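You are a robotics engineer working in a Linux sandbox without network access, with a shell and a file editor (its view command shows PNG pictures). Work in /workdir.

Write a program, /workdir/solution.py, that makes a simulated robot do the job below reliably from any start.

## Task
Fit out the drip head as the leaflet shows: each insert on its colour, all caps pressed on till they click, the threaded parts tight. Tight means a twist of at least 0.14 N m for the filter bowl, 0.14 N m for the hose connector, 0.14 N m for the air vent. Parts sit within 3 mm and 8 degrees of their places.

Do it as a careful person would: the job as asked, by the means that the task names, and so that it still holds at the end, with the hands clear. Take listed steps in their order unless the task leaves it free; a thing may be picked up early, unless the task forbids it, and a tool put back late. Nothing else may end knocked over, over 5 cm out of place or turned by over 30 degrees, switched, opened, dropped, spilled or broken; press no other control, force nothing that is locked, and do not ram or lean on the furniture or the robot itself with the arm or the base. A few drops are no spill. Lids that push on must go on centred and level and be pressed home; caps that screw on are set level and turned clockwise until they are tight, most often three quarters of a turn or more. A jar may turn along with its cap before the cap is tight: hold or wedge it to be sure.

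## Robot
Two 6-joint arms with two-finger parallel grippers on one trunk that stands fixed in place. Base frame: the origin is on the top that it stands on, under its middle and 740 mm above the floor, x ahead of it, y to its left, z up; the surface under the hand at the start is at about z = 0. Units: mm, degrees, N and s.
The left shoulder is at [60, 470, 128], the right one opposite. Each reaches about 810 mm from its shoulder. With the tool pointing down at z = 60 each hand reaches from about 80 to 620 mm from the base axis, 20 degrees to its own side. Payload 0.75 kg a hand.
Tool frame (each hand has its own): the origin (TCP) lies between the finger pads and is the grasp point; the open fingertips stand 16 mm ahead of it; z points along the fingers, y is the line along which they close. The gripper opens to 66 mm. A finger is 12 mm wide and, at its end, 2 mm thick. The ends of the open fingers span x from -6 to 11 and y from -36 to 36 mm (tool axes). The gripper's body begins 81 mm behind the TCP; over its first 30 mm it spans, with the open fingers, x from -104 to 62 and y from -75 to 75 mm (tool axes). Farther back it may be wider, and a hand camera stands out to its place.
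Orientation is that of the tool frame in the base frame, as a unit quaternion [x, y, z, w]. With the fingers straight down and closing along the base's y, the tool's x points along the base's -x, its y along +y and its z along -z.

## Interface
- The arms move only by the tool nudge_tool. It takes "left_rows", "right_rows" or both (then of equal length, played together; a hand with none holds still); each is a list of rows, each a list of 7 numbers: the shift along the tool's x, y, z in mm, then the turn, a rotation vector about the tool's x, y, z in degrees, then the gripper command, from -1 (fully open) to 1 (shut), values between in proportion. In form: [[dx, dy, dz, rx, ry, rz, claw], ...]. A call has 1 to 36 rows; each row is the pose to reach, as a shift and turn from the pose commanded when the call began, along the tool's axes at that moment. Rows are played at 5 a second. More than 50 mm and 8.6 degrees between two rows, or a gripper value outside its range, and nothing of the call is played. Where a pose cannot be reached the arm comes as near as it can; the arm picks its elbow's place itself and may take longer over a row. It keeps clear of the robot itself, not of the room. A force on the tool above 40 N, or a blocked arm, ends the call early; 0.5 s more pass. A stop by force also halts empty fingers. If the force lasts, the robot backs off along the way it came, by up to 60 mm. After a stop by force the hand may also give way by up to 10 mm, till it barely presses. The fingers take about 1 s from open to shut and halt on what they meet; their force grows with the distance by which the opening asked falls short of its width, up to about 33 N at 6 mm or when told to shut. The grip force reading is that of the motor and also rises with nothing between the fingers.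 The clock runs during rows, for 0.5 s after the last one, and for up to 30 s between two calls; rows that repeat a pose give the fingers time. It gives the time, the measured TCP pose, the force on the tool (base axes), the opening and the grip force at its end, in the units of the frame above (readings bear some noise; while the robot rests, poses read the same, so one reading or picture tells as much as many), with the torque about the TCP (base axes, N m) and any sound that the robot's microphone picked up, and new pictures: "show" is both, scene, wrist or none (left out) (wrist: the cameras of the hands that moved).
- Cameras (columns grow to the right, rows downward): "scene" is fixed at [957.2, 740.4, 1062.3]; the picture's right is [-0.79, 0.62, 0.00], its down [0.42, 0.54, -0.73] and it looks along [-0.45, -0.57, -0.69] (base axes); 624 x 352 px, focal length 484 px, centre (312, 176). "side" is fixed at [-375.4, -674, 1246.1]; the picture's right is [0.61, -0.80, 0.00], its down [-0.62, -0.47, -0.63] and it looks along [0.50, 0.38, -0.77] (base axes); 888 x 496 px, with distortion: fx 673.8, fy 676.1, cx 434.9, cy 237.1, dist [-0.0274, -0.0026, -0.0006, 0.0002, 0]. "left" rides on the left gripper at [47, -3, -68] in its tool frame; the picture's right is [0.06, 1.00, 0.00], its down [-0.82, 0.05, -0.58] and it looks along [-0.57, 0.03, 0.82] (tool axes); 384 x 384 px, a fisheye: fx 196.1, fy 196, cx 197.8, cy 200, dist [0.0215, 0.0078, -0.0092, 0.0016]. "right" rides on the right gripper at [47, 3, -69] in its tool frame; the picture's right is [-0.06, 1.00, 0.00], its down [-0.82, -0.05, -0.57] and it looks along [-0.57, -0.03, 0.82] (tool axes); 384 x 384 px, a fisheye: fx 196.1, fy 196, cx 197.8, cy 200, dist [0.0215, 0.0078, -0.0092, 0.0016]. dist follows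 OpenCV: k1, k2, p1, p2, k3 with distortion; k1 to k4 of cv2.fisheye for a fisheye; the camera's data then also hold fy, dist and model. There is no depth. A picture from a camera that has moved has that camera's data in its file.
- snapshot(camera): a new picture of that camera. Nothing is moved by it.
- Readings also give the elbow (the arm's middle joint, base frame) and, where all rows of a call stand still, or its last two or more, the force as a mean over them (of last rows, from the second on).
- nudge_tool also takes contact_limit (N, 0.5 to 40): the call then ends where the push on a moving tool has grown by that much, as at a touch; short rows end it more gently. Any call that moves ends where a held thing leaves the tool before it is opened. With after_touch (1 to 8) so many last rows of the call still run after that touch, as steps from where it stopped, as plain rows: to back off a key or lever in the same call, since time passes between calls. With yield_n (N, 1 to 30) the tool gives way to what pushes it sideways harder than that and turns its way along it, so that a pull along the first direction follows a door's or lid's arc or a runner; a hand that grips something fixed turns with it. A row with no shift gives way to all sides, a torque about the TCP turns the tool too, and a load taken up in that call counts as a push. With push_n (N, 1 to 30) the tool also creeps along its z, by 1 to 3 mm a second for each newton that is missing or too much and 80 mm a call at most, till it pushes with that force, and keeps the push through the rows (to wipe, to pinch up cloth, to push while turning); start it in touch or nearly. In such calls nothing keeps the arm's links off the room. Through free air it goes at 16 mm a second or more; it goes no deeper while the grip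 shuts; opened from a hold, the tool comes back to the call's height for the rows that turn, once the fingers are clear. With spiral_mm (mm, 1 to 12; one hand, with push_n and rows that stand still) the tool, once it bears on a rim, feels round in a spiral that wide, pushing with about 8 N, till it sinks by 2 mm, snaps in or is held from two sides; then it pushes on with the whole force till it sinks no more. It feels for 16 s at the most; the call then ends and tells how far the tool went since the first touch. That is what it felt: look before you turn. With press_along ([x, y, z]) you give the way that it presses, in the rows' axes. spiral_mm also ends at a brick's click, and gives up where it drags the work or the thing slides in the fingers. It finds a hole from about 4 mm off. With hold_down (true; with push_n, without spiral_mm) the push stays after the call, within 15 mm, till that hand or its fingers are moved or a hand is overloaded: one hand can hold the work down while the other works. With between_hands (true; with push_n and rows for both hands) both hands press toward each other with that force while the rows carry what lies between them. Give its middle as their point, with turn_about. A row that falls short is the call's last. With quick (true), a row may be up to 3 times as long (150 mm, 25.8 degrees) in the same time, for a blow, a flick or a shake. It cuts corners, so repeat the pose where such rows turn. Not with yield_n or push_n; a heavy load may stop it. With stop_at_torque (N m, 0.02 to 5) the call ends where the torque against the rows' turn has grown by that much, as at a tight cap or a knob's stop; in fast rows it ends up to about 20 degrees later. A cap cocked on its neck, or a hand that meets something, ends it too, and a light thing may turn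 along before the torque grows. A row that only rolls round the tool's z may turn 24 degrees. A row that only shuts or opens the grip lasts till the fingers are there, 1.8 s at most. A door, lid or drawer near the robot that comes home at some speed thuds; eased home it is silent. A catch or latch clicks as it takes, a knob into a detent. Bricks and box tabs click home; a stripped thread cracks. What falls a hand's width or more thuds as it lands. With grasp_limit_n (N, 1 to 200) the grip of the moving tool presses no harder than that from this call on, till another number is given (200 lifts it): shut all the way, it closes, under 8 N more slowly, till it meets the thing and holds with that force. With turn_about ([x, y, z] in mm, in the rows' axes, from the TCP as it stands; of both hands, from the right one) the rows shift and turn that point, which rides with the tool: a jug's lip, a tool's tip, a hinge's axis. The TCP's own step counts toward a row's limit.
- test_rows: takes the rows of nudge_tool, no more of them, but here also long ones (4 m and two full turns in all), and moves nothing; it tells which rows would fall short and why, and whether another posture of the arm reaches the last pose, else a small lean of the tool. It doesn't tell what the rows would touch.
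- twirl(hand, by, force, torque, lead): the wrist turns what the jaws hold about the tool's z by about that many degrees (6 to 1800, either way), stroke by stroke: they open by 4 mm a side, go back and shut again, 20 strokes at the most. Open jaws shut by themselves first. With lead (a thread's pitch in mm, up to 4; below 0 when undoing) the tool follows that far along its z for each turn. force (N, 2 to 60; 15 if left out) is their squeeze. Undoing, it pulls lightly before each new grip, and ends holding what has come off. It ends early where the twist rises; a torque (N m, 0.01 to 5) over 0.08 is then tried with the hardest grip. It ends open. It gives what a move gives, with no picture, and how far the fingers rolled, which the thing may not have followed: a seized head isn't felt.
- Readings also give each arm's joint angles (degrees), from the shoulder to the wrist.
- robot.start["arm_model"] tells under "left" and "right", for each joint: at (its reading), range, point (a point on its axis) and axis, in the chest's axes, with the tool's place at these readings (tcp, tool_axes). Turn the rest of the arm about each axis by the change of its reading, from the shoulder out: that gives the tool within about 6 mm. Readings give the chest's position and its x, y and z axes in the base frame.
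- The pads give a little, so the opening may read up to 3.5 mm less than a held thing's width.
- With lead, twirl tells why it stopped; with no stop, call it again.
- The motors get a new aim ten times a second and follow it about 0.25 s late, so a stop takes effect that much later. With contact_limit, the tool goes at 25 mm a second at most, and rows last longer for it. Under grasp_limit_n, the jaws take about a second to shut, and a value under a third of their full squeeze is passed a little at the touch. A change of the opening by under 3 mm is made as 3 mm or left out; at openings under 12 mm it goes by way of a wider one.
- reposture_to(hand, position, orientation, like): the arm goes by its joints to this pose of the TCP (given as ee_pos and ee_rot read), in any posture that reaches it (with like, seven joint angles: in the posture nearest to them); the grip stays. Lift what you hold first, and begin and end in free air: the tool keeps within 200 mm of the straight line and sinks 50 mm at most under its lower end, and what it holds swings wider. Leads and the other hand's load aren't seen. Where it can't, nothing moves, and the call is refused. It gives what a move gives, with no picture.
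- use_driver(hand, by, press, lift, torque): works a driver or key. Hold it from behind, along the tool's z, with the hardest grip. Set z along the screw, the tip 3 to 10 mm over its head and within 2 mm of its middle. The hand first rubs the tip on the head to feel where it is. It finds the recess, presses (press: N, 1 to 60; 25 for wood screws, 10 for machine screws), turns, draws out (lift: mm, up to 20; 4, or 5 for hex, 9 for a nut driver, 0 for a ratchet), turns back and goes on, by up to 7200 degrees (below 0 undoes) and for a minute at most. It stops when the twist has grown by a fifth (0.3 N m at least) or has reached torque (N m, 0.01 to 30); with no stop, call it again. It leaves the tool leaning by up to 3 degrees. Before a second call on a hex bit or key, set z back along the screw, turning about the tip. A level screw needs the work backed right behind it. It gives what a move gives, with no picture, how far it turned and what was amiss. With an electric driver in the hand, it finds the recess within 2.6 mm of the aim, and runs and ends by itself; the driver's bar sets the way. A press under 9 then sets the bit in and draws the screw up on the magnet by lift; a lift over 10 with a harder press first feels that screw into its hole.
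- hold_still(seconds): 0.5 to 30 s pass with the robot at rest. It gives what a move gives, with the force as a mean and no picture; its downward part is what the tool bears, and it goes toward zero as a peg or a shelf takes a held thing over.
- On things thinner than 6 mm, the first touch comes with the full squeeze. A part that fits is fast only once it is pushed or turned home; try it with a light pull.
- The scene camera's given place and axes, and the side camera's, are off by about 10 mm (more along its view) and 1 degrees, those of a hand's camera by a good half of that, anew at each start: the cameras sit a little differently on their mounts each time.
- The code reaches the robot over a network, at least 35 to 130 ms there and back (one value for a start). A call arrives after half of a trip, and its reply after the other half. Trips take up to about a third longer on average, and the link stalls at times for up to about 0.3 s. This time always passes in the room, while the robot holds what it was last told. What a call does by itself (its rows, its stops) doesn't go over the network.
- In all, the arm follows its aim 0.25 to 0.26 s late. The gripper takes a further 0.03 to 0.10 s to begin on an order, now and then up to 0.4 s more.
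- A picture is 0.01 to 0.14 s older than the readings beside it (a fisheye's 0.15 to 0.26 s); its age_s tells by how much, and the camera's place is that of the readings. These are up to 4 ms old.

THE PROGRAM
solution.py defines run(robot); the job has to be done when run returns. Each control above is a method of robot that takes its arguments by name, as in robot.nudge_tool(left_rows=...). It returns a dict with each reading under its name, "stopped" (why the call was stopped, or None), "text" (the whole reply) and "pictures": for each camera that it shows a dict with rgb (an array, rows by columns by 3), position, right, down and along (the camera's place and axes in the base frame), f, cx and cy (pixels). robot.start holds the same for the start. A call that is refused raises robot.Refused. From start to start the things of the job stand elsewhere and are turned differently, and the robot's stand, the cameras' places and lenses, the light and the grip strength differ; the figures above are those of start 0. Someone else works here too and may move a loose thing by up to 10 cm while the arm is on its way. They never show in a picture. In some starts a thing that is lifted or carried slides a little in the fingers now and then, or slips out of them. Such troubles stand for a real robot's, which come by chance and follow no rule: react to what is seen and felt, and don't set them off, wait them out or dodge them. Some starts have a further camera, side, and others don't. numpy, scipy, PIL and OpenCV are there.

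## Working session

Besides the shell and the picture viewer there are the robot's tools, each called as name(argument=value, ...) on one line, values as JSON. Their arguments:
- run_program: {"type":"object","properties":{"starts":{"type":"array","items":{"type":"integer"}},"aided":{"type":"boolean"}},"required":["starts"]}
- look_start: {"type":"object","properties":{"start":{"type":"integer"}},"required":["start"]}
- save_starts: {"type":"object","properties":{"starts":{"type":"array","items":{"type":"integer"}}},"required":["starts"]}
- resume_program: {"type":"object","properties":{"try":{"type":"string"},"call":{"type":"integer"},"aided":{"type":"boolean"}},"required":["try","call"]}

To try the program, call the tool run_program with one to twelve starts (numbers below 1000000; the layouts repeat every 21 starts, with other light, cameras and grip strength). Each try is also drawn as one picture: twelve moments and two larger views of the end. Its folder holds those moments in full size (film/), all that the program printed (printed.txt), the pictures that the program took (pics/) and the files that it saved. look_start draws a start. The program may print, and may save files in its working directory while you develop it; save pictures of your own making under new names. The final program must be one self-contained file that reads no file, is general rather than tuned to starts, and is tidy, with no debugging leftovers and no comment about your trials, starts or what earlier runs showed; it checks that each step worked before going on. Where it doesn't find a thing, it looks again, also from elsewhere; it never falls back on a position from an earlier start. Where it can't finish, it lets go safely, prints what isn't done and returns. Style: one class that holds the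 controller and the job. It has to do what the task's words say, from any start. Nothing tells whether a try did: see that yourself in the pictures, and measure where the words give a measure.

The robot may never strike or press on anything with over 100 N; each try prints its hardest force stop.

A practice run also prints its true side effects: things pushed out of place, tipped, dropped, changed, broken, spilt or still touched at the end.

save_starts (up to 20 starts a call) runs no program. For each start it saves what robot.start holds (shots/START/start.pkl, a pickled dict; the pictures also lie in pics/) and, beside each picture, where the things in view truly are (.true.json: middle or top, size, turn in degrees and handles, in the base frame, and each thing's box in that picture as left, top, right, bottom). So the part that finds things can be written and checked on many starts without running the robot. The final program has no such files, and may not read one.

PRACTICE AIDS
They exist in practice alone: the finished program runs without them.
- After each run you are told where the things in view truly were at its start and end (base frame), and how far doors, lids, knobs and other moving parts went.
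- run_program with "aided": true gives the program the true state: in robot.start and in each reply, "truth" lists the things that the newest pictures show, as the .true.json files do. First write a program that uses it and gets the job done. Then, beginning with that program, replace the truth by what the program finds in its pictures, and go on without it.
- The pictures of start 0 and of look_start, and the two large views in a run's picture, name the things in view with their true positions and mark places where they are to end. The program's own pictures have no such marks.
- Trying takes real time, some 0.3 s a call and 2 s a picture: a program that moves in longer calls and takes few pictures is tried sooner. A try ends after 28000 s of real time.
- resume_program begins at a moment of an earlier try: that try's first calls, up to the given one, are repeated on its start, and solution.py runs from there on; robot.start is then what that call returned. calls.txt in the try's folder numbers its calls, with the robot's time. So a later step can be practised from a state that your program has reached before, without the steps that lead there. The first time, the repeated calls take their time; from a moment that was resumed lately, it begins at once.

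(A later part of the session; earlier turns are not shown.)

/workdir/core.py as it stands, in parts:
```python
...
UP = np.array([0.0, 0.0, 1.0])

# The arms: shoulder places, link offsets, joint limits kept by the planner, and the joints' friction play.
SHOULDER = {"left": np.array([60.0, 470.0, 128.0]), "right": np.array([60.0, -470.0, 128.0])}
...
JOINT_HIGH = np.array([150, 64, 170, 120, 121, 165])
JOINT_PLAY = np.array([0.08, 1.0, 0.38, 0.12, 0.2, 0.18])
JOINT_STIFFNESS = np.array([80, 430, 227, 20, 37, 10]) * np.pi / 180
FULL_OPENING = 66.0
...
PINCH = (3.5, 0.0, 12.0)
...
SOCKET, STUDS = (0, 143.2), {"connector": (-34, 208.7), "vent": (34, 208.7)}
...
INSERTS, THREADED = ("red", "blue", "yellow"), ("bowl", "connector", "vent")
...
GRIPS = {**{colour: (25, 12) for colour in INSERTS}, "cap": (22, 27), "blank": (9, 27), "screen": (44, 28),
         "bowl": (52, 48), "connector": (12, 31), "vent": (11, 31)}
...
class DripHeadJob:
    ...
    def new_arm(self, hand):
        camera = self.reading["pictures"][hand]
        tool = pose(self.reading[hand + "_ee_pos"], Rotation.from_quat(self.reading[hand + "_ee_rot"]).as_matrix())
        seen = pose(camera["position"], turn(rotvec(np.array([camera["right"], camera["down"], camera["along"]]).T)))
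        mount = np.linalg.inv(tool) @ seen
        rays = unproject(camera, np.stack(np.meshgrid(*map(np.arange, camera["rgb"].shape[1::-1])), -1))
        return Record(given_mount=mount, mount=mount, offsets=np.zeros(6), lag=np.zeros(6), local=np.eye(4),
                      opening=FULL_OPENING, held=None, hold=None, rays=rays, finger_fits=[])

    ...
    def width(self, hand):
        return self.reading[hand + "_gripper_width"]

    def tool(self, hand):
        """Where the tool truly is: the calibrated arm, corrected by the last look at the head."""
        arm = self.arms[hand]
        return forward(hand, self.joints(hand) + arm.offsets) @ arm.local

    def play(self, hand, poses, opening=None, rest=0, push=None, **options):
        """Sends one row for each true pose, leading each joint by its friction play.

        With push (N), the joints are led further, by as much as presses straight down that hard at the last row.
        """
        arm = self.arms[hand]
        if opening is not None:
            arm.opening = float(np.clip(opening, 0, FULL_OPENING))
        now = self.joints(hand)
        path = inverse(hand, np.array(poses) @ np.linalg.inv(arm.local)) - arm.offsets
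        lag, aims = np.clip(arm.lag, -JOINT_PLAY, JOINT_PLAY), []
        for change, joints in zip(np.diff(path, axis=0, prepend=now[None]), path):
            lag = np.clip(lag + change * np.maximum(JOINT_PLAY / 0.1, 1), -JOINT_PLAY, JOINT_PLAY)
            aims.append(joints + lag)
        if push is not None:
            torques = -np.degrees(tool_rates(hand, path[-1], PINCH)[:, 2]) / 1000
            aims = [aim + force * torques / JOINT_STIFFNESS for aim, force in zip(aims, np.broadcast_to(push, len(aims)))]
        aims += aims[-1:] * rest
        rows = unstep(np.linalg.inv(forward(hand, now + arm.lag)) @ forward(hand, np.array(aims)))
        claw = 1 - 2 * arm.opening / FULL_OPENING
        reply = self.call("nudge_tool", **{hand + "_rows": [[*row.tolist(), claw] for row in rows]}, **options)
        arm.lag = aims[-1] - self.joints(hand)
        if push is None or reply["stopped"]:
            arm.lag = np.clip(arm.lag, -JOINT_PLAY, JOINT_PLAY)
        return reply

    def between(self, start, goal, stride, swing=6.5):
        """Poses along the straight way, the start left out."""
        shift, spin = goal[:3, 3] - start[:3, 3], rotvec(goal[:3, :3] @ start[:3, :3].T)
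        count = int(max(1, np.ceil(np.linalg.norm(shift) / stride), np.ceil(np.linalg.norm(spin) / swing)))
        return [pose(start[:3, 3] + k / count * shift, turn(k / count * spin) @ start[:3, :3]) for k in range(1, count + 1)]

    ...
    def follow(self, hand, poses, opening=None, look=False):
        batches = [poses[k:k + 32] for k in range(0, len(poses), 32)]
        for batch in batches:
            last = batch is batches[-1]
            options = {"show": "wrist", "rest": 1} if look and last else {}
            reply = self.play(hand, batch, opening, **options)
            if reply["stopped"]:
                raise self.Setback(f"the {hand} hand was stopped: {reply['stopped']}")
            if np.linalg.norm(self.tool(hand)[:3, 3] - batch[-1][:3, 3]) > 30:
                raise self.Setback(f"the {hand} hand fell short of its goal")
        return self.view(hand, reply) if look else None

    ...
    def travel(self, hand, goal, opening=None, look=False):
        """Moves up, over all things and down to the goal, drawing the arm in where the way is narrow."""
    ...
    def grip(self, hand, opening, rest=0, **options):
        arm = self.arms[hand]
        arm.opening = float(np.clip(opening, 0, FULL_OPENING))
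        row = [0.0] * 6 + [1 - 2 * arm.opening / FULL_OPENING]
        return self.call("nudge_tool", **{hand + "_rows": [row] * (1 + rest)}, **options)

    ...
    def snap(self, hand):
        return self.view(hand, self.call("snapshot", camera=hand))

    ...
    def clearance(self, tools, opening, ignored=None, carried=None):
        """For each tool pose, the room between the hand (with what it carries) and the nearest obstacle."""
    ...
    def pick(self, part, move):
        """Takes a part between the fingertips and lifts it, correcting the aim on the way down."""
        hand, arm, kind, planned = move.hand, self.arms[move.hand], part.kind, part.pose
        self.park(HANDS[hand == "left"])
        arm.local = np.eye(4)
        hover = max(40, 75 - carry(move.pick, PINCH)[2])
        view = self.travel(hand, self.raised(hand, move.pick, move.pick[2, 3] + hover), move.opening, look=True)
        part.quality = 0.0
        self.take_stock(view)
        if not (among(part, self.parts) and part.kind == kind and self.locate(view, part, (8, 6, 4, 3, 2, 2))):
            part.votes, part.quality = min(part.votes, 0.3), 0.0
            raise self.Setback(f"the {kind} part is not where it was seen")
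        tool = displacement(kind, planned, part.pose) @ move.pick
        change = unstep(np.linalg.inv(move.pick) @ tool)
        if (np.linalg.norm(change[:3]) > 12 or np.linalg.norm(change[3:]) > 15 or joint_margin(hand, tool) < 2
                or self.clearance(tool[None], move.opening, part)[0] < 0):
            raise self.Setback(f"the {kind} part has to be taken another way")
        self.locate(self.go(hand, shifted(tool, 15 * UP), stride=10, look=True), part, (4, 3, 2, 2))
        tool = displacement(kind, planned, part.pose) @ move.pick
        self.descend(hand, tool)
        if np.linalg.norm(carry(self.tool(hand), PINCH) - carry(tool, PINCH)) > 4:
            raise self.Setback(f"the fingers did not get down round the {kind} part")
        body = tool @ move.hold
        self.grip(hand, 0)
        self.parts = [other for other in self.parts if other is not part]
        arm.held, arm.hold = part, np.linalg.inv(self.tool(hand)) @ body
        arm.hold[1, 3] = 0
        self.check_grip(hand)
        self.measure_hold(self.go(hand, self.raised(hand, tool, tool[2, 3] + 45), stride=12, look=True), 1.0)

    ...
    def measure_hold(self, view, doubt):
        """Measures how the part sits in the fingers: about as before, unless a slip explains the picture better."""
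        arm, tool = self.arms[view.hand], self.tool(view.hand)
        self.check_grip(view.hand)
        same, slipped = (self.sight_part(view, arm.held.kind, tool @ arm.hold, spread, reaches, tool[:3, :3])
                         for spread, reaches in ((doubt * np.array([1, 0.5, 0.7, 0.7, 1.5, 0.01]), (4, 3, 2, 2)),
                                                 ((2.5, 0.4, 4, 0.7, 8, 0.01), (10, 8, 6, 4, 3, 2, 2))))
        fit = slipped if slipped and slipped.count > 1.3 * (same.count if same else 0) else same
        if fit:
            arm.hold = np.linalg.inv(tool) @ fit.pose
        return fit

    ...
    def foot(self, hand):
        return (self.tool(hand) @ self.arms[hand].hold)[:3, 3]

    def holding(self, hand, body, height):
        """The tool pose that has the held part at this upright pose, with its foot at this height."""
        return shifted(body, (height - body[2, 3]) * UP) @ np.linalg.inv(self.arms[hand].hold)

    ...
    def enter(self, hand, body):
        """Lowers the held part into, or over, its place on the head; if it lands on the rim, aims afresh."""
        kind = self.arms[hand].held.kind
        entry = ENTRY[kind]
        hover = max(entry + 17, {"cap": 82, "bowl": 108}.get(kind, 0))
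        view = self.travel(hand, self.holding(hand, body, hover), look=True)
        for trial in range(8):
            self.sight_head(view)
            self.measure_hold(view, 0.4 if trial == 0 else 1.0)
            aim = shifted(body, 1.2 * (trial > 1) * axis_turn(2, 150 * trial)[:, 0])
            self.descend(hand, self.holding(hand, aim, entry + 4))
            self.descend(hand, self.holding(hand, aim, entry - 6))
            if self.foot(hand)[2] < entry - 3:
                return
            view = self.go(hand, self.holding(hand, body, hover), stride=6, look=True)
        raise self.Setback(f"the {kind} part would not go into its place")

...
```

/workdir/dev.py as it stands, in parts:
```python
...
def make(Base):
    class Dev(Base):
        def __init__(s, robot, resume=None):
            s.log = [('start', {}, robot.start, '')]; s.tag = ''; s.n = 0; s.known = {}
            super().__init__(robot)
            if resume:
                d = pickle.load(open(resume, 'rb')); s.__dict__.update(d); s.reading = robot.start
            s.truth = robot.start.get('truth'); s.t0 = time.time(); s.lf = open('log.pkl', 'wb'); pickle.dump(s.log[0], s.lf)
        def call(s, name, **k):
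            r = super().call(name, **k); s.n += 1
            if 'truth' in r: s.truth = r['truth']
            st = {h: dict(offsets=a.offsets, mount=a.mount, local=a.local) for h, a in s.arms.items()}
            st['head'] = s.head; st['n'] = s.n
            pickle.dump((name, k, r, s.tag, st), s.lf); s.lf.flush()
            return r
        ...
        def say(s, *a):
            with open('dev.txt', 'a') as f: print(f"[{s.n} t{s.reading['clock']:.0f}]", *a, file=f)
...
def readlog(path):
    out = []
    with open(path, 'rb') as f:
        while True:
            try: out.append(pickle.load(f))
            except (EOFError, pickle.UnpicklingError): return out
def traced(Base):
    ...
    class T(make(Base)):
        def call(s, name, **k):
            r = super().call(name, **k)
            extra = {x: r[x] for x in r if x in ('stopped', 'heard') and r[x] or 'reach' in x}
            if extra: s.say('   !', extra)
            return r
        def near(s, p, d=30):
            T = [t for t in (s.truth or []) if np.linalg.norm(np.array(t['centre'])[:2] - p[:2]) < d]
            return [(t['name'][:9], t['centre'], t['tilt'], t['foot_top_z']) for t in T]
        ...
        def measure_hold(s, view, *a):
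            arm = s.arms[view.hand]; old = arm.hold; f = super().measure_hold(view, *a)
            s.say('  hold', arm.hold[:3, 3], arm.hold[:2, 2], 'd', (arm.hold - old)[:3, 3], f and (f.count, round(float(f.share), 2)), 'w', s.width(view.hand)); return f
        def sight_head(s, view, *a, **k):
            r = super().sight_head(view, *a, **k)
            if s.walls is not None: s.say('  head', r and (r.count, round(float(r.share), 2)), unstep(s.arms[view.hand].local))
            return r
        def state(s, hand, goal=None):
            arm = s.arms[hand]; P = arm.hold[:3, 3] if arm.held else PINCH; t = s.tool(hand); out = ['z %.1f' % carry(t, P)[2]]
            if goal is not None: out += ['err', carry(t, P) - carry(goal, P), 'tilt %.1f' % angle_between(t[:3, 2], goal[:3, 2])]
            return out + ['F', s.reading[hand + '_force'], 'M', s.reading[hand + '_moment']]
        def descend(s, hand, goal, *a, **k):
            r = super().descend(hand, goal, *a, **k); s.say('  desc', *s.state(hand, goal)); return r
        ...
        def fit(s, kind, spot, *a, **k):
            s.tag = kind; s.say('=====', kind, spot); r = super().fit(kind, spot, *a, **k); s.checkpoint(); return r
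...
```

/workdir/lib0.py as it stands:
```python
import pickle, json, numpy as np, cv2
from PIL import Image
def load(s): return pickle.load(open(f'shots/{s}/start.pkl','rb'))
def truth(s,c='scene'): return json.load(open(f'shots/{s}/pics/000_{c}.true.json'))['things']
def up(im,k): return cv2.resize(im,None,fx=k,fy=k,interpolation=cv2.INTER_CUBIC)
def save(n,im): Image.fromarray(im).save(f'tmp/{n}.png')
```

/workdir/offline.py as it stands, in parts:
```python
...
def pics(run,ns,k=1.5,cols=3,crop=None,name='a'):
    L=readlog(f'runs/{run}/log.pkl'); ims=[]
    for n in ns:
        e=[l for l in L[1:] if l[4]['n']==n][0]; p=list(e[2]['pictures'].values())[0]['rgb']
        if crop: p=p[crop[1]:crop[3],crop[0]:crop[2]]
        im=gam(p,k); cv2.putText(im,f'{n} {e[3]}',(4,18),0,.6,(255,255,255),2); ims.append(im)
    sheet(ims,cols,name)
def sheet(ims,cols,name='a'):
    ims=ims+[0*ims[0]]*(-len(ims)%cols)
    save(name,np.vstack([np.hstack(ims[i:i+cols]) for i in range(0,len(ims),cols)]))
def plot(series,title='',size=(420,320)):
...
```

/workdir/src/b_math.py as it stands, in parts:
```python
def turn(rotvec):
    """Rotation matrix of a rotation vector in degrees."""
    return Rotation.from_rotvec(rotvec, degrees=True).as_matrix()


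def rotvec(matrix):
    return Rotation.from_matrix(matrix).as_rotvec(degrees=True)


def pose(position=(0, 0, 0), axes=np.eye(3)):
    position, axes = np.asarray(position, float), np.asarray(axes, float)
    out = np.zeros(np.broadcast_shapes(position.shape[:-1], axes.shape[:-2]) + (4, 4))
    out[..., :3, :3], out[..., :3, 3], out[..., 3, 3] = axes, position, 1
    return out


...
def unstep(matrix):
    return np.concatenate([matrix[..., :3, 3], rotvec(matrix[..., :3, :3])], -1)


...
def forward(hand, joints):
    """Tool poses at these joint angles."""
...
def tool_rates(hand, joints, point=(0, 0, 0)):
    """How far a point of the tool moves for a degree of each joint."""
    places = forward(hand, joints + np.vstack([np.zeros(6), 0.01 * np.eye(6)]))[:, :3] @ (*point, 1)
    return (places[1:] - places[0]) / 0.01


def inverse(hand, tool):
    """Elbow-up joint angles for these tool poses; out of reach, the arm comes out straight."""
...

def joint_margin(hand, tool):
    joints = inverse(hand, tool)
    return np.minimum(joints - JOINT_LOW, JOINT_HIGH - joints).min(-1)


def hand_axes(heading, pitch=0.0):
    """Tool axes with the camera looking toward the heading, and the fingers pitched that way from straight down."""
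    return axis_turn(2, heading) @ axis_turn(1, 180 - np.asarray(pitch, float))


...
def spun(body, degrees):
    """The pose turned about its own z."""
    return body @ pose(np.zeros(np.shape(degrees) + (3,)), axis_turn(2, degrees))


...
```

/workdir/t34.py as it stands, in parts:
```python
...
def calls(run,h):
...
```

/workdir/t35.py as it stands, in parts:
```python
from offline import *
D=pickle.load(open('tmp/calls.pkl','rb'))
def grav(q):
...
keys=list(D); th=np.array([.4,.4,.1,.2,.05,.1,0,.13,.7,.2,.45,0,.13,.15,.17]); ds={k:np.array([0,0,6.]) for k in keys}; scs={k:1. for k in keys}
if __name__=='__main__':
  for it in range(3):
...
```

run_program(starts=[8])

```text
start 8: the program ran to its end; ended at 591 s after 699 calls; force stops 0; side effects: none; picture: runs/010_start8/film.png
truly, at the start (base frame, mm): red flow insert middle [429.0, -51.0, 17.0], turned 128.0 degrees; blue flow insert middle [405.0, -394.0, 17.0], turned 49.0 degrees; yellow flow insert middle [217.0, -162.0, 17.0], turned -64.0 degrees; yellow flow insert middle [169.0, -106.0, 17.0], turned 158.0 degrees; red flow insert middle [223.0, -107.0, 17.0], turned -54.0 degrees; blue flow insert middle [287.0, -437.0, 17.0], turned 91.0 degrees; filter screen middle [277.0, 227.0, 28.0], turned 45.0 degrees; clear outlet cap middle [160.0, -153.0, 21.0], turned 104.0 degrees; clear outlet cap middle [422.0, -270.0, 21.0], turned -82.0 degrees; blanking cap middle [481.0, -384.0, 8.0], turned -55.0 degrees; clear outlet cap middle [386.0, -452.0, 21.0], turned -159.0 degrees; clear outlet cap middle [452.0, -148.0, 21.0], turned 9.0 degrees; clear outlet cap middle [458.0, -90.0, 21.0], turned 79.0 degrees; clear outlet cap middle [584.0, -402.0, 21.0], turned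 -154.0 degrees; blanking cap middle [228.0, -494.0, 8.0], turned -125.0 degrees; filter bowl middle [199.0, 86.0, 33.0], turned 91.0 degrees
truly, at the end (base frame, mm): red flow insert middle [429.0, -51.0, 17.0], turned 128.0 degrees; blue flow insert middle [405.0, -394.0, 17.0], turned 49.0 degrees; yellow flow insert middle [217.0, -162.0, 17.0], turned -64.0 degrees; yellow flow insert middle [169.0, -106.0, 17.0], turned 158.0 degrees; red flow insert middle [223.0, -107.0, 17.0], turned -54.0 degrees; blue flow insert middle [287.0, -437.0, 17.0], turned 91.0 degrees; filter screen middle [277.0, 227.0, 28.0], turned 45.0 degrees; clear outlet cap middle [160.0, -153.0, 21.0], turned 104.0 degrees; clear outlet cap middle [422.0, -270.0, 21.0], turned -82.0 degrees; blanking cap middle [481.0, -384.0, 8.0], turned -55.0 degrees; clear outlet cap middle [386.0, -452.0, 21.0], turned -159.0 degrees; clear outlet cap middle [452.0, -148.0, 21.0], turned 9.0 degrees; clear outlet cap middle [458.0, -90.0, 21.0], turned 79.0 degrees; clear outlet cap middle [584.0, -402.0, 21.0], turned -154.0 degrees; blanking cap middle [228.0, -494.0, 8.0], turned -125.0 degrees; filter bowl middle [199.0, 86.0, 33.0], turned 91.0 degrees
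```

```bash
cd /workdir && cat > t38.py <<'E'
from offline import *
out=pickle.load(open('runs/010_start8/out.pkl','rb')); G=pose((500,-470,200),hand_axes(0)); ims=[]
for name,k in (('y',1),('z',2),('x',0),('rz',5),('ry',4),('rx',3)):
    S=[];T=[]
    for rep in range(3):
        o=[x for x in out if x[0]==(name,rep)]
        if not o: continue
        c=np.array([unstep(np.linalg.inv(G)@x[1]) for x in o]); m=np.array([unstep(np.linalg.inv(G)@forward('right',x[2])) for x in o])
        S.append((c[:,k],m[:,k]))
    ims.append(plot(S,name,(520,400)))
sheet(ims,3)
E
python3 t38.py
```

```text
(no output)
```

View /workdir/tmp/a.png

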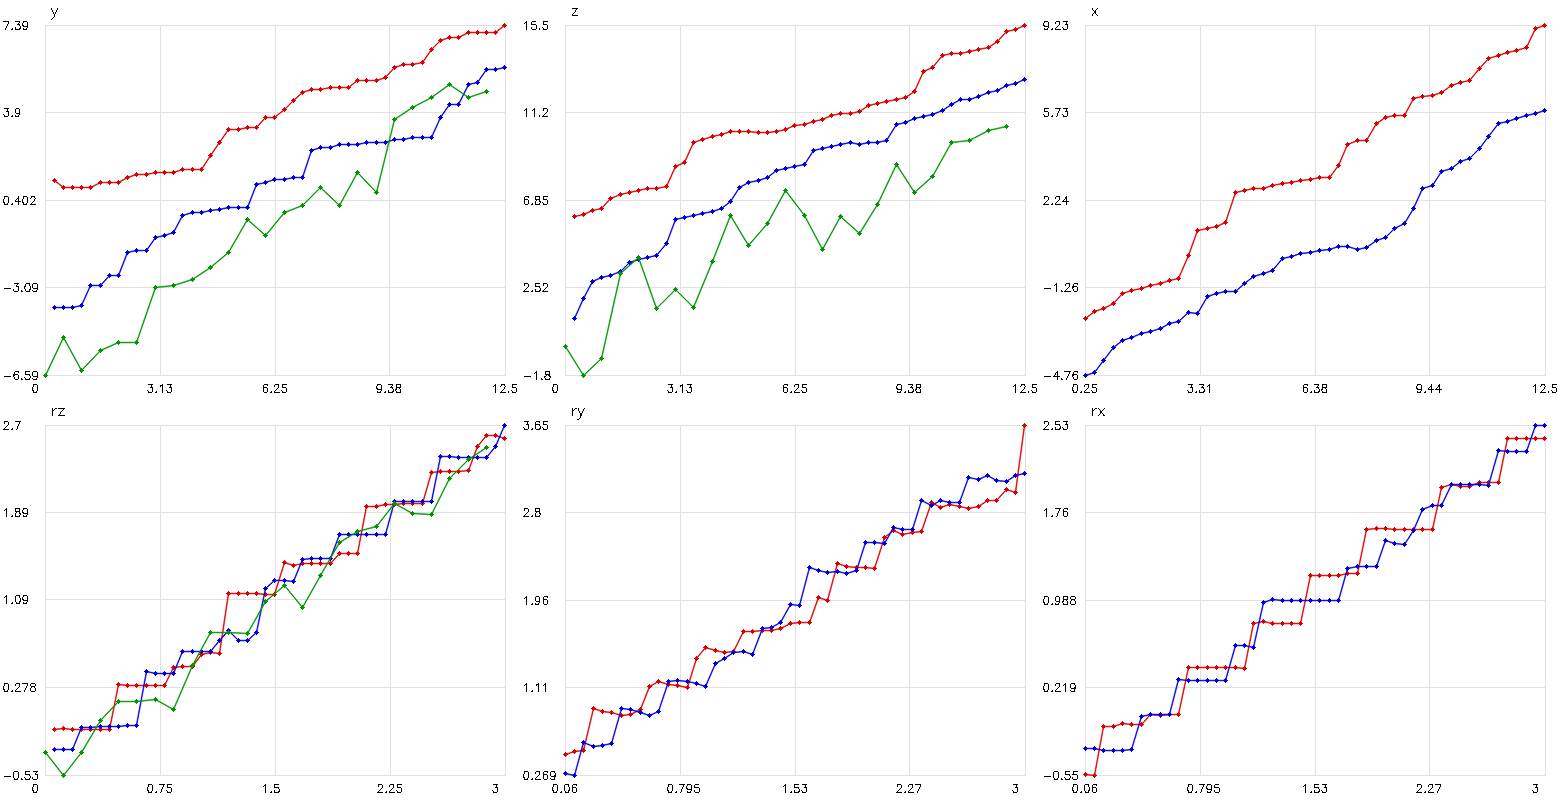

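```bash
cd /workdir && python3 - <<'E'
from offline import *
out=pickle.load(open('runs/010_start8/out.pkl','rb')); G=pose((500,-470,200),hand_axes(0))
for i,x in enumerate(out):
    if x[0]=='go' or out[min(i+1,len(out)-1)][0]!=x[0]: print(i,x[0],'cmd',unstep(np.linalg.inv(G)@x[1]),'err',unstep(np.linalg.inv(x[1])@forward('right',x[2])),'lag',inverse('right',x[1])-x[2],x[5])
E
```

```text
0 go cmd [  0. -20.   0.   0.   0.   0.] err [ 5.41  4.4   2.61 -0.33  0.74 -0.2 ] lag [-0.41  0.62 -1.41 -0.3   0.03 -0.2 ] None
1 go cmd [0. 0. 0. 0. 0. 0.] err [ 3.46  0.59  2.6  -0.32  0.59 -0.23] lag [ 0.07  0.29 -0.92 -0.32  0.04  0.3 ] None
51 ('y', 0) cmd [ 0.  12.5  0.   0.   0.   0. ] err [ 0.3  -5.11  4.31 -0.3   0.57 -0.12] lag [ 0.81 -0.34 -0.33 -0.31  0.1   0.93] None
52 go cmd [  0. -20.   0.   0.   0.   0.] err [ 0.8  -0.61  4.6  -0.44  0.6  -0.02] lag [ 0.27 -0.3  -0.44 -0.41  0.12  0.3 ] None
53 go cmd [0. 0. 0. 0. 0. 0.] err [ 0.42 -4.19  5.61 -0.4   0.6  -0.17] lag [ 0.72 -0.36 -0.54 -0.39  0.3   0.9 ] None
103 ('y', 1) cmd [ 0.  12.5  0.   0.   0.   0. ] err [ 0.06 -6.79  6.08 -0.38  0.76 -0.16] lag [ 1.06 -0.52 -0.4  -0.39  0.17  1.23] None
128 ('y', 2) cmd [ 0. 12.  0.  0.  0.  0.] err [ 0.49 -7.28  5.81 -0.37  0.89 -0.14] lag [ 1.12 -0.53 -0.34 -0.38 -0.02  1.26] None
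129 go cmd [  0.   0. -20.   0.   0.   0.] err [ 0.89 -5.31  8.39 -0.42  0.87 -0.04] lag [ 0.88 -0.38 -1.06 -0.41  0.56  0.9 ] None
130 go cmd [0. 0. 0. 0. 0. 0.] err [-0.09 -5.69  5.11 -0.4   0.72 -0.08] lag [ 0.92 -0.56 -0.15 -0.39 -0.01  1.  ] None
180 ('z', 0) cmd [ 0.   0.  12.5  0.   0.   0. ] err [ 0.4  -5.6   3.   -0.41  0.81 -0.07] lag [ 0.91 -0.54  0.21 -0.4  -0.49  1.  ] None
181 go cmd [  0.   0. -20.   0.   0.   0.] err [ 0.76 -5.69  5.51 -0.4   0.84 -0.1 ] lag [ 0.92 -0.41 -0.45 -0.39  0.02  1.  ] None
182 go cmd [0. 0. 0. 0. 0. 0.] err [-0.96 -5.5  -0.5  -0.41  0.51 -0.11] lag [ 0.9  -0.59  0.96 -0.4  -0.88  1.  ] None
232 ('z', 1) cmd [ 0.   0.  12.5  0.   0.   0. ] err [ 0.12 -5.4   0.28 -0.42  0.83 -0.1 ] lag [ 0.89 -0.59  0.81 -0.41 -1.06  1.  ] None
257 ('z', 2) cmd [ 0.  0. 12.  0.  0.  0.] err [-1.18 -6.49 -1.5  -0.4   0.56 -0.07] lag [ 1.02 -0.66  1.25 -0.39 -1.17  1.1 ] None
258 go cmd [-20.   0.   0.   0.   0.   0.] err [ 0.14 -6.7  -0.81 -0.4   0.38 -0.11] lag [ 1.01 -0.29  0.61 -0.4  -0.7   1.1 ] None
259 go cmd [0. 0. 0. 0. 0. 0.] err [-4.01 -6.4  11.29 -0.44  2.05 -0.1 ] lag [ 1.   -2.4   1.38 -0.4  -1.04  1.1 ] None
309 ('x', 0) cmd [12.5  0.   0.   0.   0.   0. ] err [-3.27 -5.49  9.1  -0.43  2.03 -0.08] lag [ 0.91 -2.19  1.4  -0.39 -1.24  1.  ] None
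310 go cmd [-20.   0.   0.   0.   0.   0.] err [ 0.61 -6.09 -0.89 -0.39  0.43 -0.09] lag [ 0.93 -0.23  0.52 -0.39 -0.73  1.  ] None
311 go cmd [0. 0. 0. 0. 0. 0.] err [-5.17 -5.7  10.51 -0.43  2.1  -0.09] lag [ 0.91 -2.68  1.96 -0.4  -1.39  1.  ] None
361 ('x', 1) cmd [12.5  0.   0.   0.   0.   0. ] err [-6.7  -5.4   9.8  -0.43  1.99 -0.1 ] lag [ 0.9  -2.87  2.26 -0.4  -1.38  1.  ] None
362 go cmd [ 0.   0.   0.   0.   0.  -4.8] err [-2.47 -5.31 -0.41 -0.45  0.6   0.23] lag [ 0.83 -1.1   1.69 -0.39 -1.23  0.6 ] None
363 go cmd [0. 0. 0. 0. 0. 0.] err [-3.3  -5.4  -0.42 -0.21  0.59 -0.21] lag [ 0.79 -1.15  1.77 -0.2  -1.22  1.  ] None
413 ('rz', 0) cmd [0. 0. 0. 0. 0. 3.] err [-5.05 -5.05  0.1  -0.18  0.77 -0.43] lag [ 0.78 -1.59  2.33 -0.21 -1.5   1.2 ] None
414 go cmd [ 0.   0.   0.  -0.   0.  -4.8] err [-4.22 -5.87  0.2  -0.28  0.77  0.19] lag [ 0.8  -1.59  2.32 -0.2  -1.52  0.6 ] None
415 go cmd [ 0.  0.  0. -0.  0. -0.] err [-4.69 -5.6   0.39 -0.21  0.81 -0.39] lag [ 0.81 -1.61  2.31 -0.2  -1.51  1.2 ] None
465 ('rz', 1) cmd [0. 0. 0. 0. 0. 3.] err [-4.89 -5.45  0.31 -0.36  1.05 -0.3 ] lag [ 0.91 -1.76  2.54 -0.4  -1.82  1.2 ] None
490 ('rz', 2) cmd [0.   0.   0.   0.   0.   2.88] err [-5.26 -5.34  2.1  -0.37  0.98 -0.39] lag [ 0.9  -1.78  2.23 -0.4  -1.41  1.28] None
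491 go cmd [ 0.   0.   0.  -0.  -4.8  0. ] err [-5.61 -5.81 10.7  -0.27  2.21  0.01] lag [ 0.88 -2.97  2.41 -0.31 -1.65  0.9 ] None
492 go cmd [ 0.  0.  0. -0. -0.  0.] err [-1.98 -5.9  -1.6  -0.31  0.36 -0.1 ] lag [ 0.9  -0.7   1.33 -0.3  -1.    1.  ] None
542 ('ry', 0) cmd [0. 0. 0. 0. 3. 0.] err [-3.2  -5.29 -1.86 -0.14  0.65 -0.19] lag [ 0.72 -1.24  2.17 -0.09 -1.58  0.9 ] None
543 go cmd [ 0.   0.   0.   0.  -4.8  0. ] err [-6.65 -5.1  10.4  -0.27  2.25 -0.08] lag [ 0.79 -3.2   2.82 -0.3  -1.87  0.9 ] None
544 go cmd [0. 0. 0. 0. 0. 0.] err [-3.95 -5.21 -0.81 -0.22  0.23 -0.13] lag [ 0.77 -1.02  1.66 -0.21 -0.87  0.9 ] None
594 ('ry', 1) cmd [0. 0. 0. 0. 3. 0.] err [-3.77 -5.4  -2.18 -0.25  0.18 -0.13] lag [ 0.79 -1.01  1.9  -0.2  -1.07  0.9 ] None
595 go cmd [ 0.   0.   0.  -4.8  0.   0. ] err [-6.67 -6.08 10.31  0.1   2.28  0.16] lag [ 0.54 -3.18  2.66  0.2  -1.8   0.42] None
596 go cmd [ 0.  0.  0.  0.  0. -0.] err [-6.38 -6.2  11.4  -0.74  2.14  0.1 ] lag [ 1.11 -2.98  2.24 -0.7  -1.41  1.  ] None
646 ('rx', 0) cmd [ 0.  0.  0.  3. -0. -0.] err [-5.24 -4.98  6.17 -0.59  1.53 -0.51] lag [ 0.97 -2.23  2.19 -0.6  -1.44  1.46] None
647 go cmd [ 0.   0.   0.  -4.8 -0.  -0. ] err [-5.62 -5.94  4.83  0.12  1.28 -0.03] lag [ 0.6  -2.19  2.24  0.18 -1.37  0.62] None
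648 go cmd [ 0.  0.  0. -0.  0.  0.] err [-5.23 -5.91  6.1  -0.53  1.53 -0.12] lag [ 0.99 -2.27  2.18 -0.51 -1.46  1.1 ] None
```

```bash
cd /workdir && cat > t39.py <<'E'
from offline import *
D=pickle.load(open('tmp/calls.pkl','rb'))
def model(th,q):
    a=np.radians(np.cumsum(q[...,[1,2,4]],-1))+(.196,0,0); s=np.sin(a)
    sag=s@np.array([[0,th[0],0,0,0,0],[0,th[1],th[3],0,0,0],[0,th[2],th[4],0,th[5],0]])
    play=np.array([th[6],th[7],th[8],th[9],th[10],th[11]])+np.abs(sag)*(0,th[12],th[13],0,0,0)
    return sag,play
def sim(th,h,q00,cs,gain,gw=0):
    C=pose(forward(h,q00)[:3,3]+(0,0,3.5),hand_axes(0)); R=[]; w=np.zeros(6)
    for c in cs:
        P=C@c.S; A=inverse(h,P); sag,play=model(th,A); play=play+w; q=c.q0.copy(); s=np.zeros(6)
        for a,g,p in zip(A,sag,play):
            n=np.clip(q,a+g-p,a+g+p); s=np.where(n!=q,np.sign(n-q),s); q=n
        res=c.q1-q; T=forward(h,c.q1)
        contact=T[2,3]<100 and c.F[2]>9 or np.abs(c.S[-1]-np.eye(4)).max()<1e-6
        C=P[-1] if contact else forward(h,A[-1]+gain*res)
        if not contact: w=w-gw*s*res
        R.append(np.r_[res,unstep(np.linalg.inv(forward(h,q))@T),contact,np.linalg.norm(T[:3,3]-forward(h,c.q0)[:3,3])])
    return np.array(R)
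W=np.array((.12,.25,.25,.15,.2,.2))
th=np.array([.98,.6,.15,.25,0,.24,.16,.52,.3,.17,.18,.16,.52,.7])
def allr(th,*a): return np.vstack([sim(th,k[1],*D[k],*a) for k in D])
def rep(th,*a):
    R=allr(th,*a); ok=R[:,12]==0; sh=ok&(R[:,13]<35); lg=ok&~sh
    print(a,'short',sh.sum(),np.sqrt((R[sh,6:12]**2).mean(0)),'long',np.sqrt((R[lg,6:12]**2).mean(0)),'j',R[sh,:6].std(0),flush=True)
if __name__=='__main__':
  for g in (0.1,.3,.5,.7,1.): rep(th,g)
  rep(th,.4,.1)
  def f(t):
    R=allr(t,.4); return (R[R[:,12]==0,:6]/W).ravel()
  th=least_squares(f,th,loss='soft_l1',max_nfev=5).x; print(th)
  for g in (0.1,.3,.5,.7): rep(th,g)
  rep(th,.4,.05)
E
time python3 t39.py
```

```text
(0.1,) short 125 [1.23 0.8  1.81 0.2  0.26 0.16] long [1.28 1.09 1.75 0.21 0.21 0.18] j [0.12 0.27 0.41 0.25 0.28 0.27]
(0.3,) short 125 [1.08 0.81 1.58 0.19 0.25 0.17] long [1.3  1.14 1.67 0.21 0.22 0.18] j [0.12 0.25 0.39 0.25 0.28 0.27]
(0.5,) short 125 [1.02 0.84 1.73 0.2  0.26 0.18] long [1.36 1.22 1.69 0.22 0.23 0.19] j [0.14 0.26 0.4  0.26 0.3  0.28]
(0.7,) short 125 [1.02 0.91 1.93 0.2  0.28 0.19] long [1.44 1.32 1.77 0.23 0.25 0.21] j [0.14 0.27 0.41 0.28 0.32 0.3 ]
(1.0,) short 125 [1.09 1.07 2.33 0.23 0.31 0.21] long [1.62 1.52 1.97 0.26 0.28 0.23] j [0.16 0.3  0.45 0.32 0.35 0.34]
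(0.4, 0.1) short 125 [1.1  0.91 1.81 0.2  0.25 0.19] long [1.41 1.25 1.72 0.22 0.23 0.2 ] j [0.13 0.27 0.44 0.25 0.31 0.28]
[ 0.93  0.76  0.2   0.4  -0.17  0.2   0.17  0.36  0.23  0.12  0.18  0.13  0.6   0.61]
(0.1,) short 125 [1.22 0.85 2.   0.23 0.28 0.17] long [1.26 1.05 1.88 0.18 0.23 0.17] j [0.11 0.27 0.41 0.26 0.28 0.28]
(0.3,) short 125 [1.09 0.85 1.58 0.2  0.27 0.17] long [1.29 1.09 1.7  0.16 0.23 0.18] j [0.11 0.25 0.39 0.26 0.28 0.28]
(0.5,) short 125 [1.04 0.88 1.72 0.2  0.27 0.18] long [1.36 1.16 1.7  0.17 0.24 0.19] j [0.12 0.26 0.39 0.27 0.3  0.29]
(0.7,) short 125 [1.04 0.93 1.93 0.22 0.28 0.19] long [1.45 1.26 1.78 0.19 0.25 0.2 ] j [0.14 0.27 0.41 0.29 0.32 0.31]
(0.4, 0.05) short 125 [1.06 0.9  1.7  0.19 0.26 0.18] long [1.34 1.16 1.69 0.17 0.23 0.19] j [0.12 0.26 0.41 0.26 0.3  0.28]
real	0m37.878s
user	0m37.658s
sys	0m0.120s
```

```bash
cd /workdir && grep -A16 '===== cap' runs/009_start1/dev.txt | cut -c1-200 | head -24; grep -A16 '===== cap' runs/009_start23/dev.txt | cut -c1-200 | head -24; python3 - <<'E'
from offline import *
L=readlog('runs/009_start1/log.pkl'); ns=[l[4]['n'] for l in L[1:] if l[3]=='cap' and l[2].get('pictures')]; print(ns)
pics('009_start1',ns,k=2,cols=3,crop=(70,110,330,330))
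E
```

```text
[122 t243] ===== cap (-28, -25)
[122 t243] plan cap [ 494.38 -400.27   15.4 ] up right slant 0 cost 0.0 direct
[123 t247]   locate True [ 494.34 -399.39   -1.55] moved [ 0.6   0.55 -1.55]
[124 t248]   locate True [ 494.64 -399.5    -1.66] moved [ 0.3  -0.11 -0.11]
[125 t250]   desc z 17.7 err [-2.17 -0.26 -2.61] tilt 0.2 F [3.8, 0.3, 5.7] M [0.01, 0.34, -0.02]
[127 t253]   hold [ 1.66 -0.25 30.63] [-0.04 -0.  ] d [ 0.51 -0.25 -0.28] (58, 0.78) w 25.2
[128 t256]   head (272, 0.82) [-0.36  0.09  0.08  0.09 -0.08  0.1 ]
[128 t256]   hold [ 1.25 -0.21 33.27] [-0.03  0.  ] d [-0.41  0.05  2.64] (69, 0.86) w 25.2
[129 t258]   desc z 55.8 err [-0.75  1.63 -4.2 ] tilt 0.2 F [1.0, 3.5, 6.4] M [-0.36, 0.15, 0.01]
[130 t259]   desc z 47.0 err [ 0.26  0.62 -3.03] tilt 0.2 F [0.8, 3.2, 6.0] M [-0.24, 0.23, 0.03]
[131 t260]   desc z 44.0 err [-0.03  0.64 -2.02] tilt 0.1 F [3.3, 5.0, 7.9] M [-0.17, 0.23, 0.0]
[132 t262]   press 12 False z 43.8 err [-0.32  0.58 -2.19] tilt 0.1 F [12.9, 21.9, 4.6] M [-0.18, 0.04, -0.04]
[133 t263]   press 22 False z 43.6 err [-0.56  0.34 -2.41] tilt 0.1 F [13.1, 22.3, 8.5] M [-0.14, 0.16, 0.0]
[134 t265]   press 28 False z 43.4 err [-0.42 -0.05 -2.61] tilt 0.4 F [13.4, 25.3, 12.3] M [-0.22, 0.06, 0.01]
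[134 t265] SETBACK the cap part did not click
[134 t265] Traceback (most recent call last):
  File "solution.py", line 36, in run
[128 t254] ===== cap (-28, -25)
[128 t254] plan cap [ 478.01 -168.55   15.4 ] up right slant 0 cost 0.3 direct
[129 t257]   locate True [ 475.8  -170.43   -1.31] moved [ 0.08  0.46 -1.31]
[130 t259]   locate True [ 475.96 -169.67   -0.93] moved [0.17 0.76 0.38]
[131 t260]   desc z 20.8 err [ 0.15 -0.   -0.3 ] tilt 0.2 F [3.0, 1.4, 5.7] M [-0.12, 0.29, 0.0]
[133 t263]   hold [ 3.58  0.05 32.34] [-0.02 -0.  ] d [ 0.29  0.05 -0.37] (58, 0.69) w 25.9
[134 t266]   head (228, 0.82) [ 0.22 -0.3  -0.24  0.05 -0.14  0.07]
[134 t266]   hold [ 4.11  0.03 30.27] [-0.01 -0.  ] d [ 0.53 -0.01 -2.07] (61, 0.73) w 25.9
[135 t268]   desc z 59.8 err [ 0.32  0.86 -0.18] tilt 0.3 F [2.0, 0.8, 6.5] M [-0.3, 0.11, 0.02]
[136 t269]   desc z 49.8 err [ 0.04  0.49 -0.23] tilt 0.2 F [1.4, 1.9, 5.6] M [-0.36, 0.14, 0.02]
[137 t270]    ! {'heard': 'snap'}
[137 t270]   desc z 48.3 err [-0.2   0.15  2.28] tilt 0.1 F [3.7, 5.2, 16.5] M [-0.34, 0.2, -0.04]
[138 t272]   press 12 False z 47.2 err [0.22 0.5  1.25] tilt 0.8 F [0.9, 2.2, 21.4] M [-0.04, 0.16, -0.02]
[139 t273]   press 22 False z 46.4 err [0.38 0.66 0.36] tilt 0.7 F [2.3, 0.8, 25.0] M [-0.13, 0.22, -0.06]
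[140 t275]   press 28 False z 45.9 err [ 0.38  0.69 -0.14] tilt 0.7 F [3.5, 3.0, 27.0] M [-0.26, -0.01, -0.01]
[140 t275] SETBACK the cap part did not click
[140 t275] Traceback (most recent call last):
[123, 124, 127, 128]
```

View /workdir/tmp/a.png

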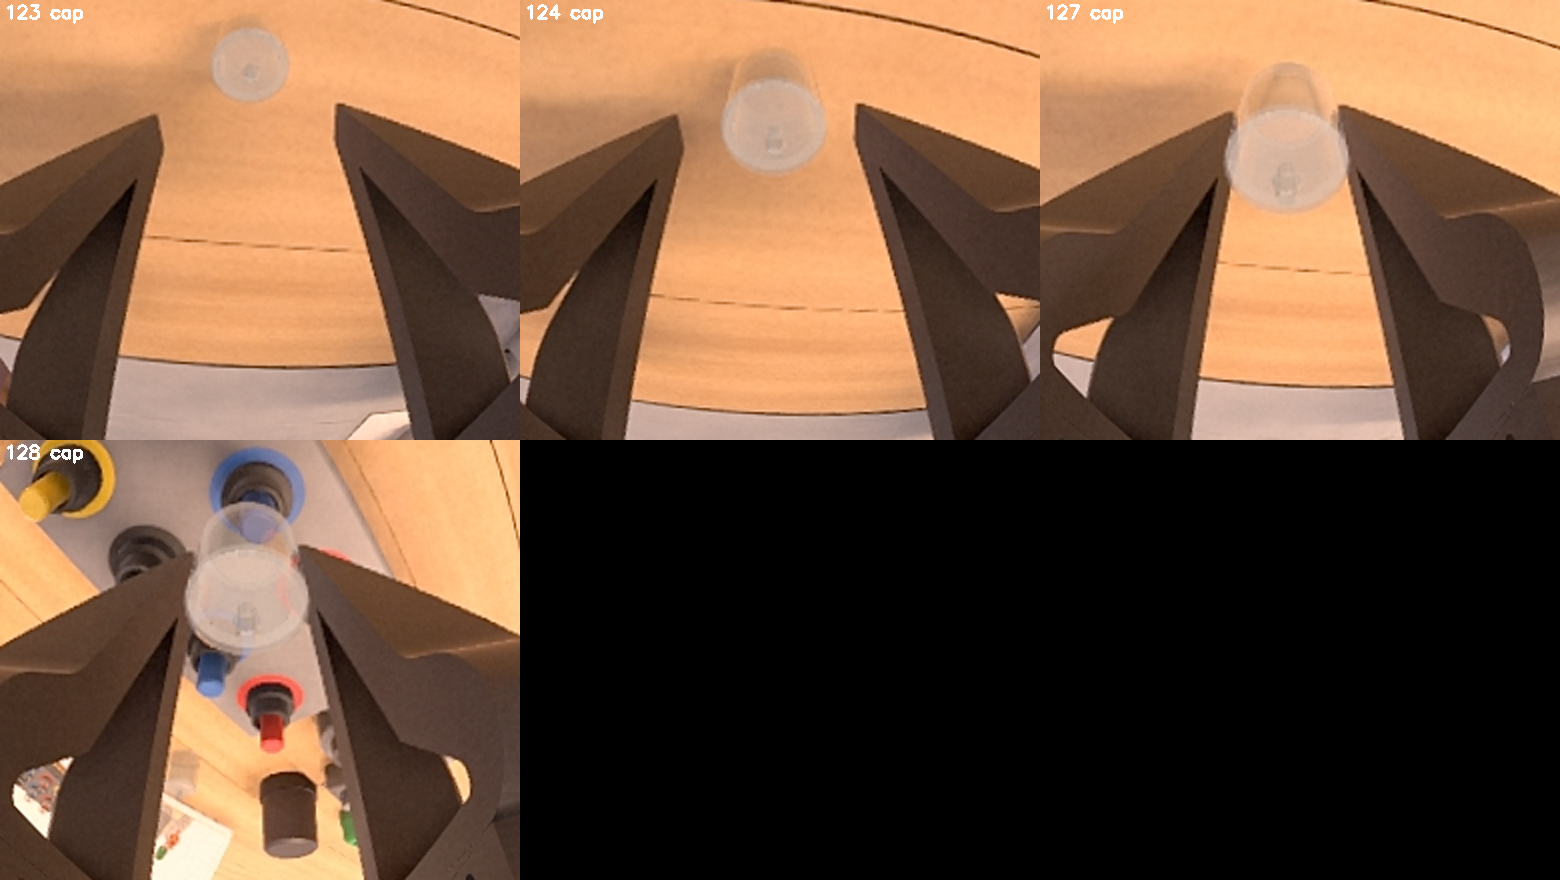

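```bash
cd /workdir
python3 - <<'E'
import re
p='src/a_head.py'; s=open(p).read()
s=s.replace("# The arms: shoulder places, link offsets, joint limits kept by the planner, and the joints' friction play.","# The arms: shoulder places, link offsets, joint limits kept by the planner, and how the joints give way.")
s=s.replace("JOINT_PLAY = np.array([0.08, 1.0, 0.38, 0.12, 0.2, 0.18])\n","""JOINT_SAG = np.array([[0, 0.95, 0, 0, 0, 0], [0, 0.7, 0.33, 0, 0, 0], [0, 0.18, -0.1, 0, 0.21, 0]])
JOINT_PLAY, PLAY_PER_SAG = np.array([0.16, 0.42, 0.25, 0.13, 0.18, 0.14]), np.array([0, 0.57, 0.65, 0, 0, 0])
""")
open(p,'w').write(s)
p='src/b_math.py'; s=open(p).read()
s=s.replace('''def joint_margin(''','''def slack(joints):
    """How far each joint sags from its aim under the arm's weight, and the half width of its friction play."""
    sag = np.sin(np.radians(np.cumsum(joints[[1, 2, 4]]) + (11.2, 0, 0))) @ JOINT_SAG
    return sag, JOINT_PLAY + PLAY_PER_SAG * np.abs(sag)


def joint_margin(''')
open(p,'w').write(s)
p='src/c_core.py'; s=open(p).read()
s=s.replace("""offsets=np.zeros(6), lag=np.zeros(6), local=np.eye(4),
                      opening=FULL_OPENING, held=None, hold=None, rays=rays, finger_fits=[])""","""offsets=np.zeros(6), local=np.eye(4),
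                      command=pose(tool[:3, 3] + 3.5 * UP, turn((0, 0, 0)) @ tool[:3, :3]), doubt=0.8,
                      opening=FULL_OPENING, held=None, hold=None, rays=rays, finger_fits=[])""").replace("turn((0, 0, 0)) @ tool[:3, :3]","tool[:3, :3]")
a=s.index("    def play("); b=s.index("    def between(")
s=s[:a]+'''    def send(self, hand, aims, **options):
        """Sends one row for each commanded pose, and keeps track of the last."""
        arm = self.arms[hand]
        claw = 1 - 2 * arm.opening / FULL_OPENING
        rows = [[*row.tolist(), claw] for row in unstep(np.linalg.inv(arm.command) @ aims).round(4)]
        reply = self.call("nudge_tool", **{hand + "_rows": rows}, **options)
        arm.command = pose(aims[-1][:3, 3], turn(rotvec(aims[-1][:3, :3])))
        if reply["stopped"] or any("reach" in key for key in reply):
            arm.command, arm.doubt = forward(hand, self.joints(hand)), 0.7
        return reply

    def play(self, hand, poses, opening=None, rest=0, push=0.0, free=False, **options):
        """Moves through true poses, one a row, leading each joint by its sag and its friction play.

        With push (N, one value or one a row) the joints are led further, by as much as presses straight down that hard.
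        Where the tool ends in free air, its miss corrects the record of the commanded pose.
        """
        arm, now = self.arms[hand], self.joints(hand)
        if opening is not None:
            arm.opening = float(np.clip(opening, 0, FULL_OPENING))
        path = inverse(hand, np.array(poses) @ np.linalg.inv(arm.local)) - arm.offsets
        sag, play = slack(now)
        lag, aims = np.clip(inverse(hand, arm.command) + sag - now, -play, play), []
        for change, joints, force in zip(np.diff(path, axis=0, prepend=now[None]), path, np.broadcast_to(push, len(path))):
            sag, play = slack(joints)
            lag = np.clip(lag + change * play / 0.1, -play, play)
            torques = -force * np.degrees(tool_rates(hand, joints, PINCH)[:, 2]) / 1000
            aims.append(joints - sag + lag + torques / JOINT_STIFFNESS)
        reply = self.send(hand, forward(hand, np.array(aims + aims[-1:] * rest)), **options)
        if free and not reply["stopped"]:
            miss = np.clip(self.joints(hand) - path[-1], -1, 1)
            arm.command, arm.doubt = forward(hand, inverse(hand, arm.command) + arm.doubt * miss), max(0.3, 0.6 * arm.doubt)
        return reply

'''+s[b:]
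s=s.replace("reply = self.play(hand, batch, opening, **options)","reply = self.play(hand, batch, opening, free=True, **options)")
s=s.replace('''        row = [0.0] * 6 + [1 - 2 * arm.opening / FULL_OPENING]
        return self.call("nudge_tool", **{hand + "_rows": [row] * (1 + rest)}, **options)''','''        return self.send(hand, np.array([arm.command] * (1 + rest)), **options)''')
open(p,'w').write(s)
p='src/g_hands.py'; s=open(p).read()
s=s.replace("        self.descend(hand, tool)\n","        self.descend(hand, tool, free=True)\n")
s=s.replace("self.descend(hand, self.holding(hand, aim, entry + 4))","self.descend(hand, self.holding(hand, aim, entry + 4), free=True)")
open(p,'w').write(s)
p='dev.py'; s=open(p).read()
s=s.replace("s.__dict__.update(d); s.reading = robot.start","""s.__dict__.update(d); s.reading = robot.start
                from core import forward, slack
                for h, a in s.arms.items():
                    if not hasattr(a, 'command'): q = s.joints(h); a.command = forward(h, q - slack(q)[0]); a.doubt = .9""")
open(p,'w').write(s)
E
./build.sh; cat > solution.py <<'E'
import sys,os; sys.path.insert(0,'/workdir')
from core import *
import dev, traceback
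START=int(os.getcwd().split('start')[-1])
class J(dev.traced(DripHeadJob)):
    def go(s,hand,*goals,**k):
        r=super().go(hand,*goals,**k); s.say('  go',*s.state(hand,goals[-1])); return r
    def screw(s,hand,body):
        arm=s.arms[hand]; kind=arm.held.kind
        z0=s.foot(hand)[2]
        for stroke in range(12):
            z=s.foot(hand)[2]; tight=0
            for k in range(6):
                P=[s.holding(hand,spun(body,-(k*15+5*i)),z) for i in range(1,4)]
                r=s.play(hand,P,push=5,show='wrist' if k==5 else 'none')
                lag=(inverse(hand,arm.command)-s.joints(hand))[5]
                s.say('  turn',stroke,k,'lag6 %.2f'%lag,*s.state(hand,P[-1]),'w',s.width(hand),r[hand+'_grasp_force'])
                if abs(s.reading[hand+'_moment'][2])>.3: tight=1; break
            if tight: s.snap(hand); s.say('tight',s.near(s.foot(hand))); return
            t=s.tool(hand); s.play(hand,[t]); s.grip(hand,s.width(hand)+10); s.say('   ',s.near(s.foot(hand)))
            z=s.foot(hand)[2]; s.play(hand,[s.holding(hand,spun(body,-(90-7.5*i)),z) for i in range(1,13)]); s.grip(hand,0)
    def enter(s,hand,body):
        kind=s.arms[hand].held.kind
        if kind not in THREADED: return super().enter(hand,body)
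        view=s.travel(hand,s.holding(hand,body,108 if kind=='bowl' else 67),look=True); s.sight_head(view); s.measure_hold(view,.4)
        for z in (56,49,45,42):
            s.descend(hand,s.holding(hand,body,z),free=z>50)
            if s.foot(hand)[2]>z+2.5: break
        s.snap(hand); s.say('   ',s.near(s.foot(hand)))
    def install(s,hand,body):
        if s.arms[hand].held.kind in THREADED:
            B=spun(body,np.arange(0,360,5.)); T=np.array([s.holding(hand,b,44) for b in B])
            room=np.where(joint_margin(hand,T)>3,s.clearance(T,GRIPS[s.arms[hand].held.kind][1]+10),-9)
            s.say('room',room.round().astype(int).tolist()); 
            m=np.min([np.roll(np.minimum(room,12),k) for k in range(19)],0)-np.abs(inverse(hand,T)[:,5])/300; body=B[m.argmax()]; s.say('start',m.argmax(),m.max())
        return super().install(hand,body)
def run(robot):
    s=J(robot,resume='/workdir/runs/009_start9/state_59.pkl')
    try:
        for kind,spot in [('bowl',SOCKET)]+list(STUDS.items()): s.fit(kind,spot)
    except Exception: s.say(traceback.format_exc())
E
```

```text
(no output)
```

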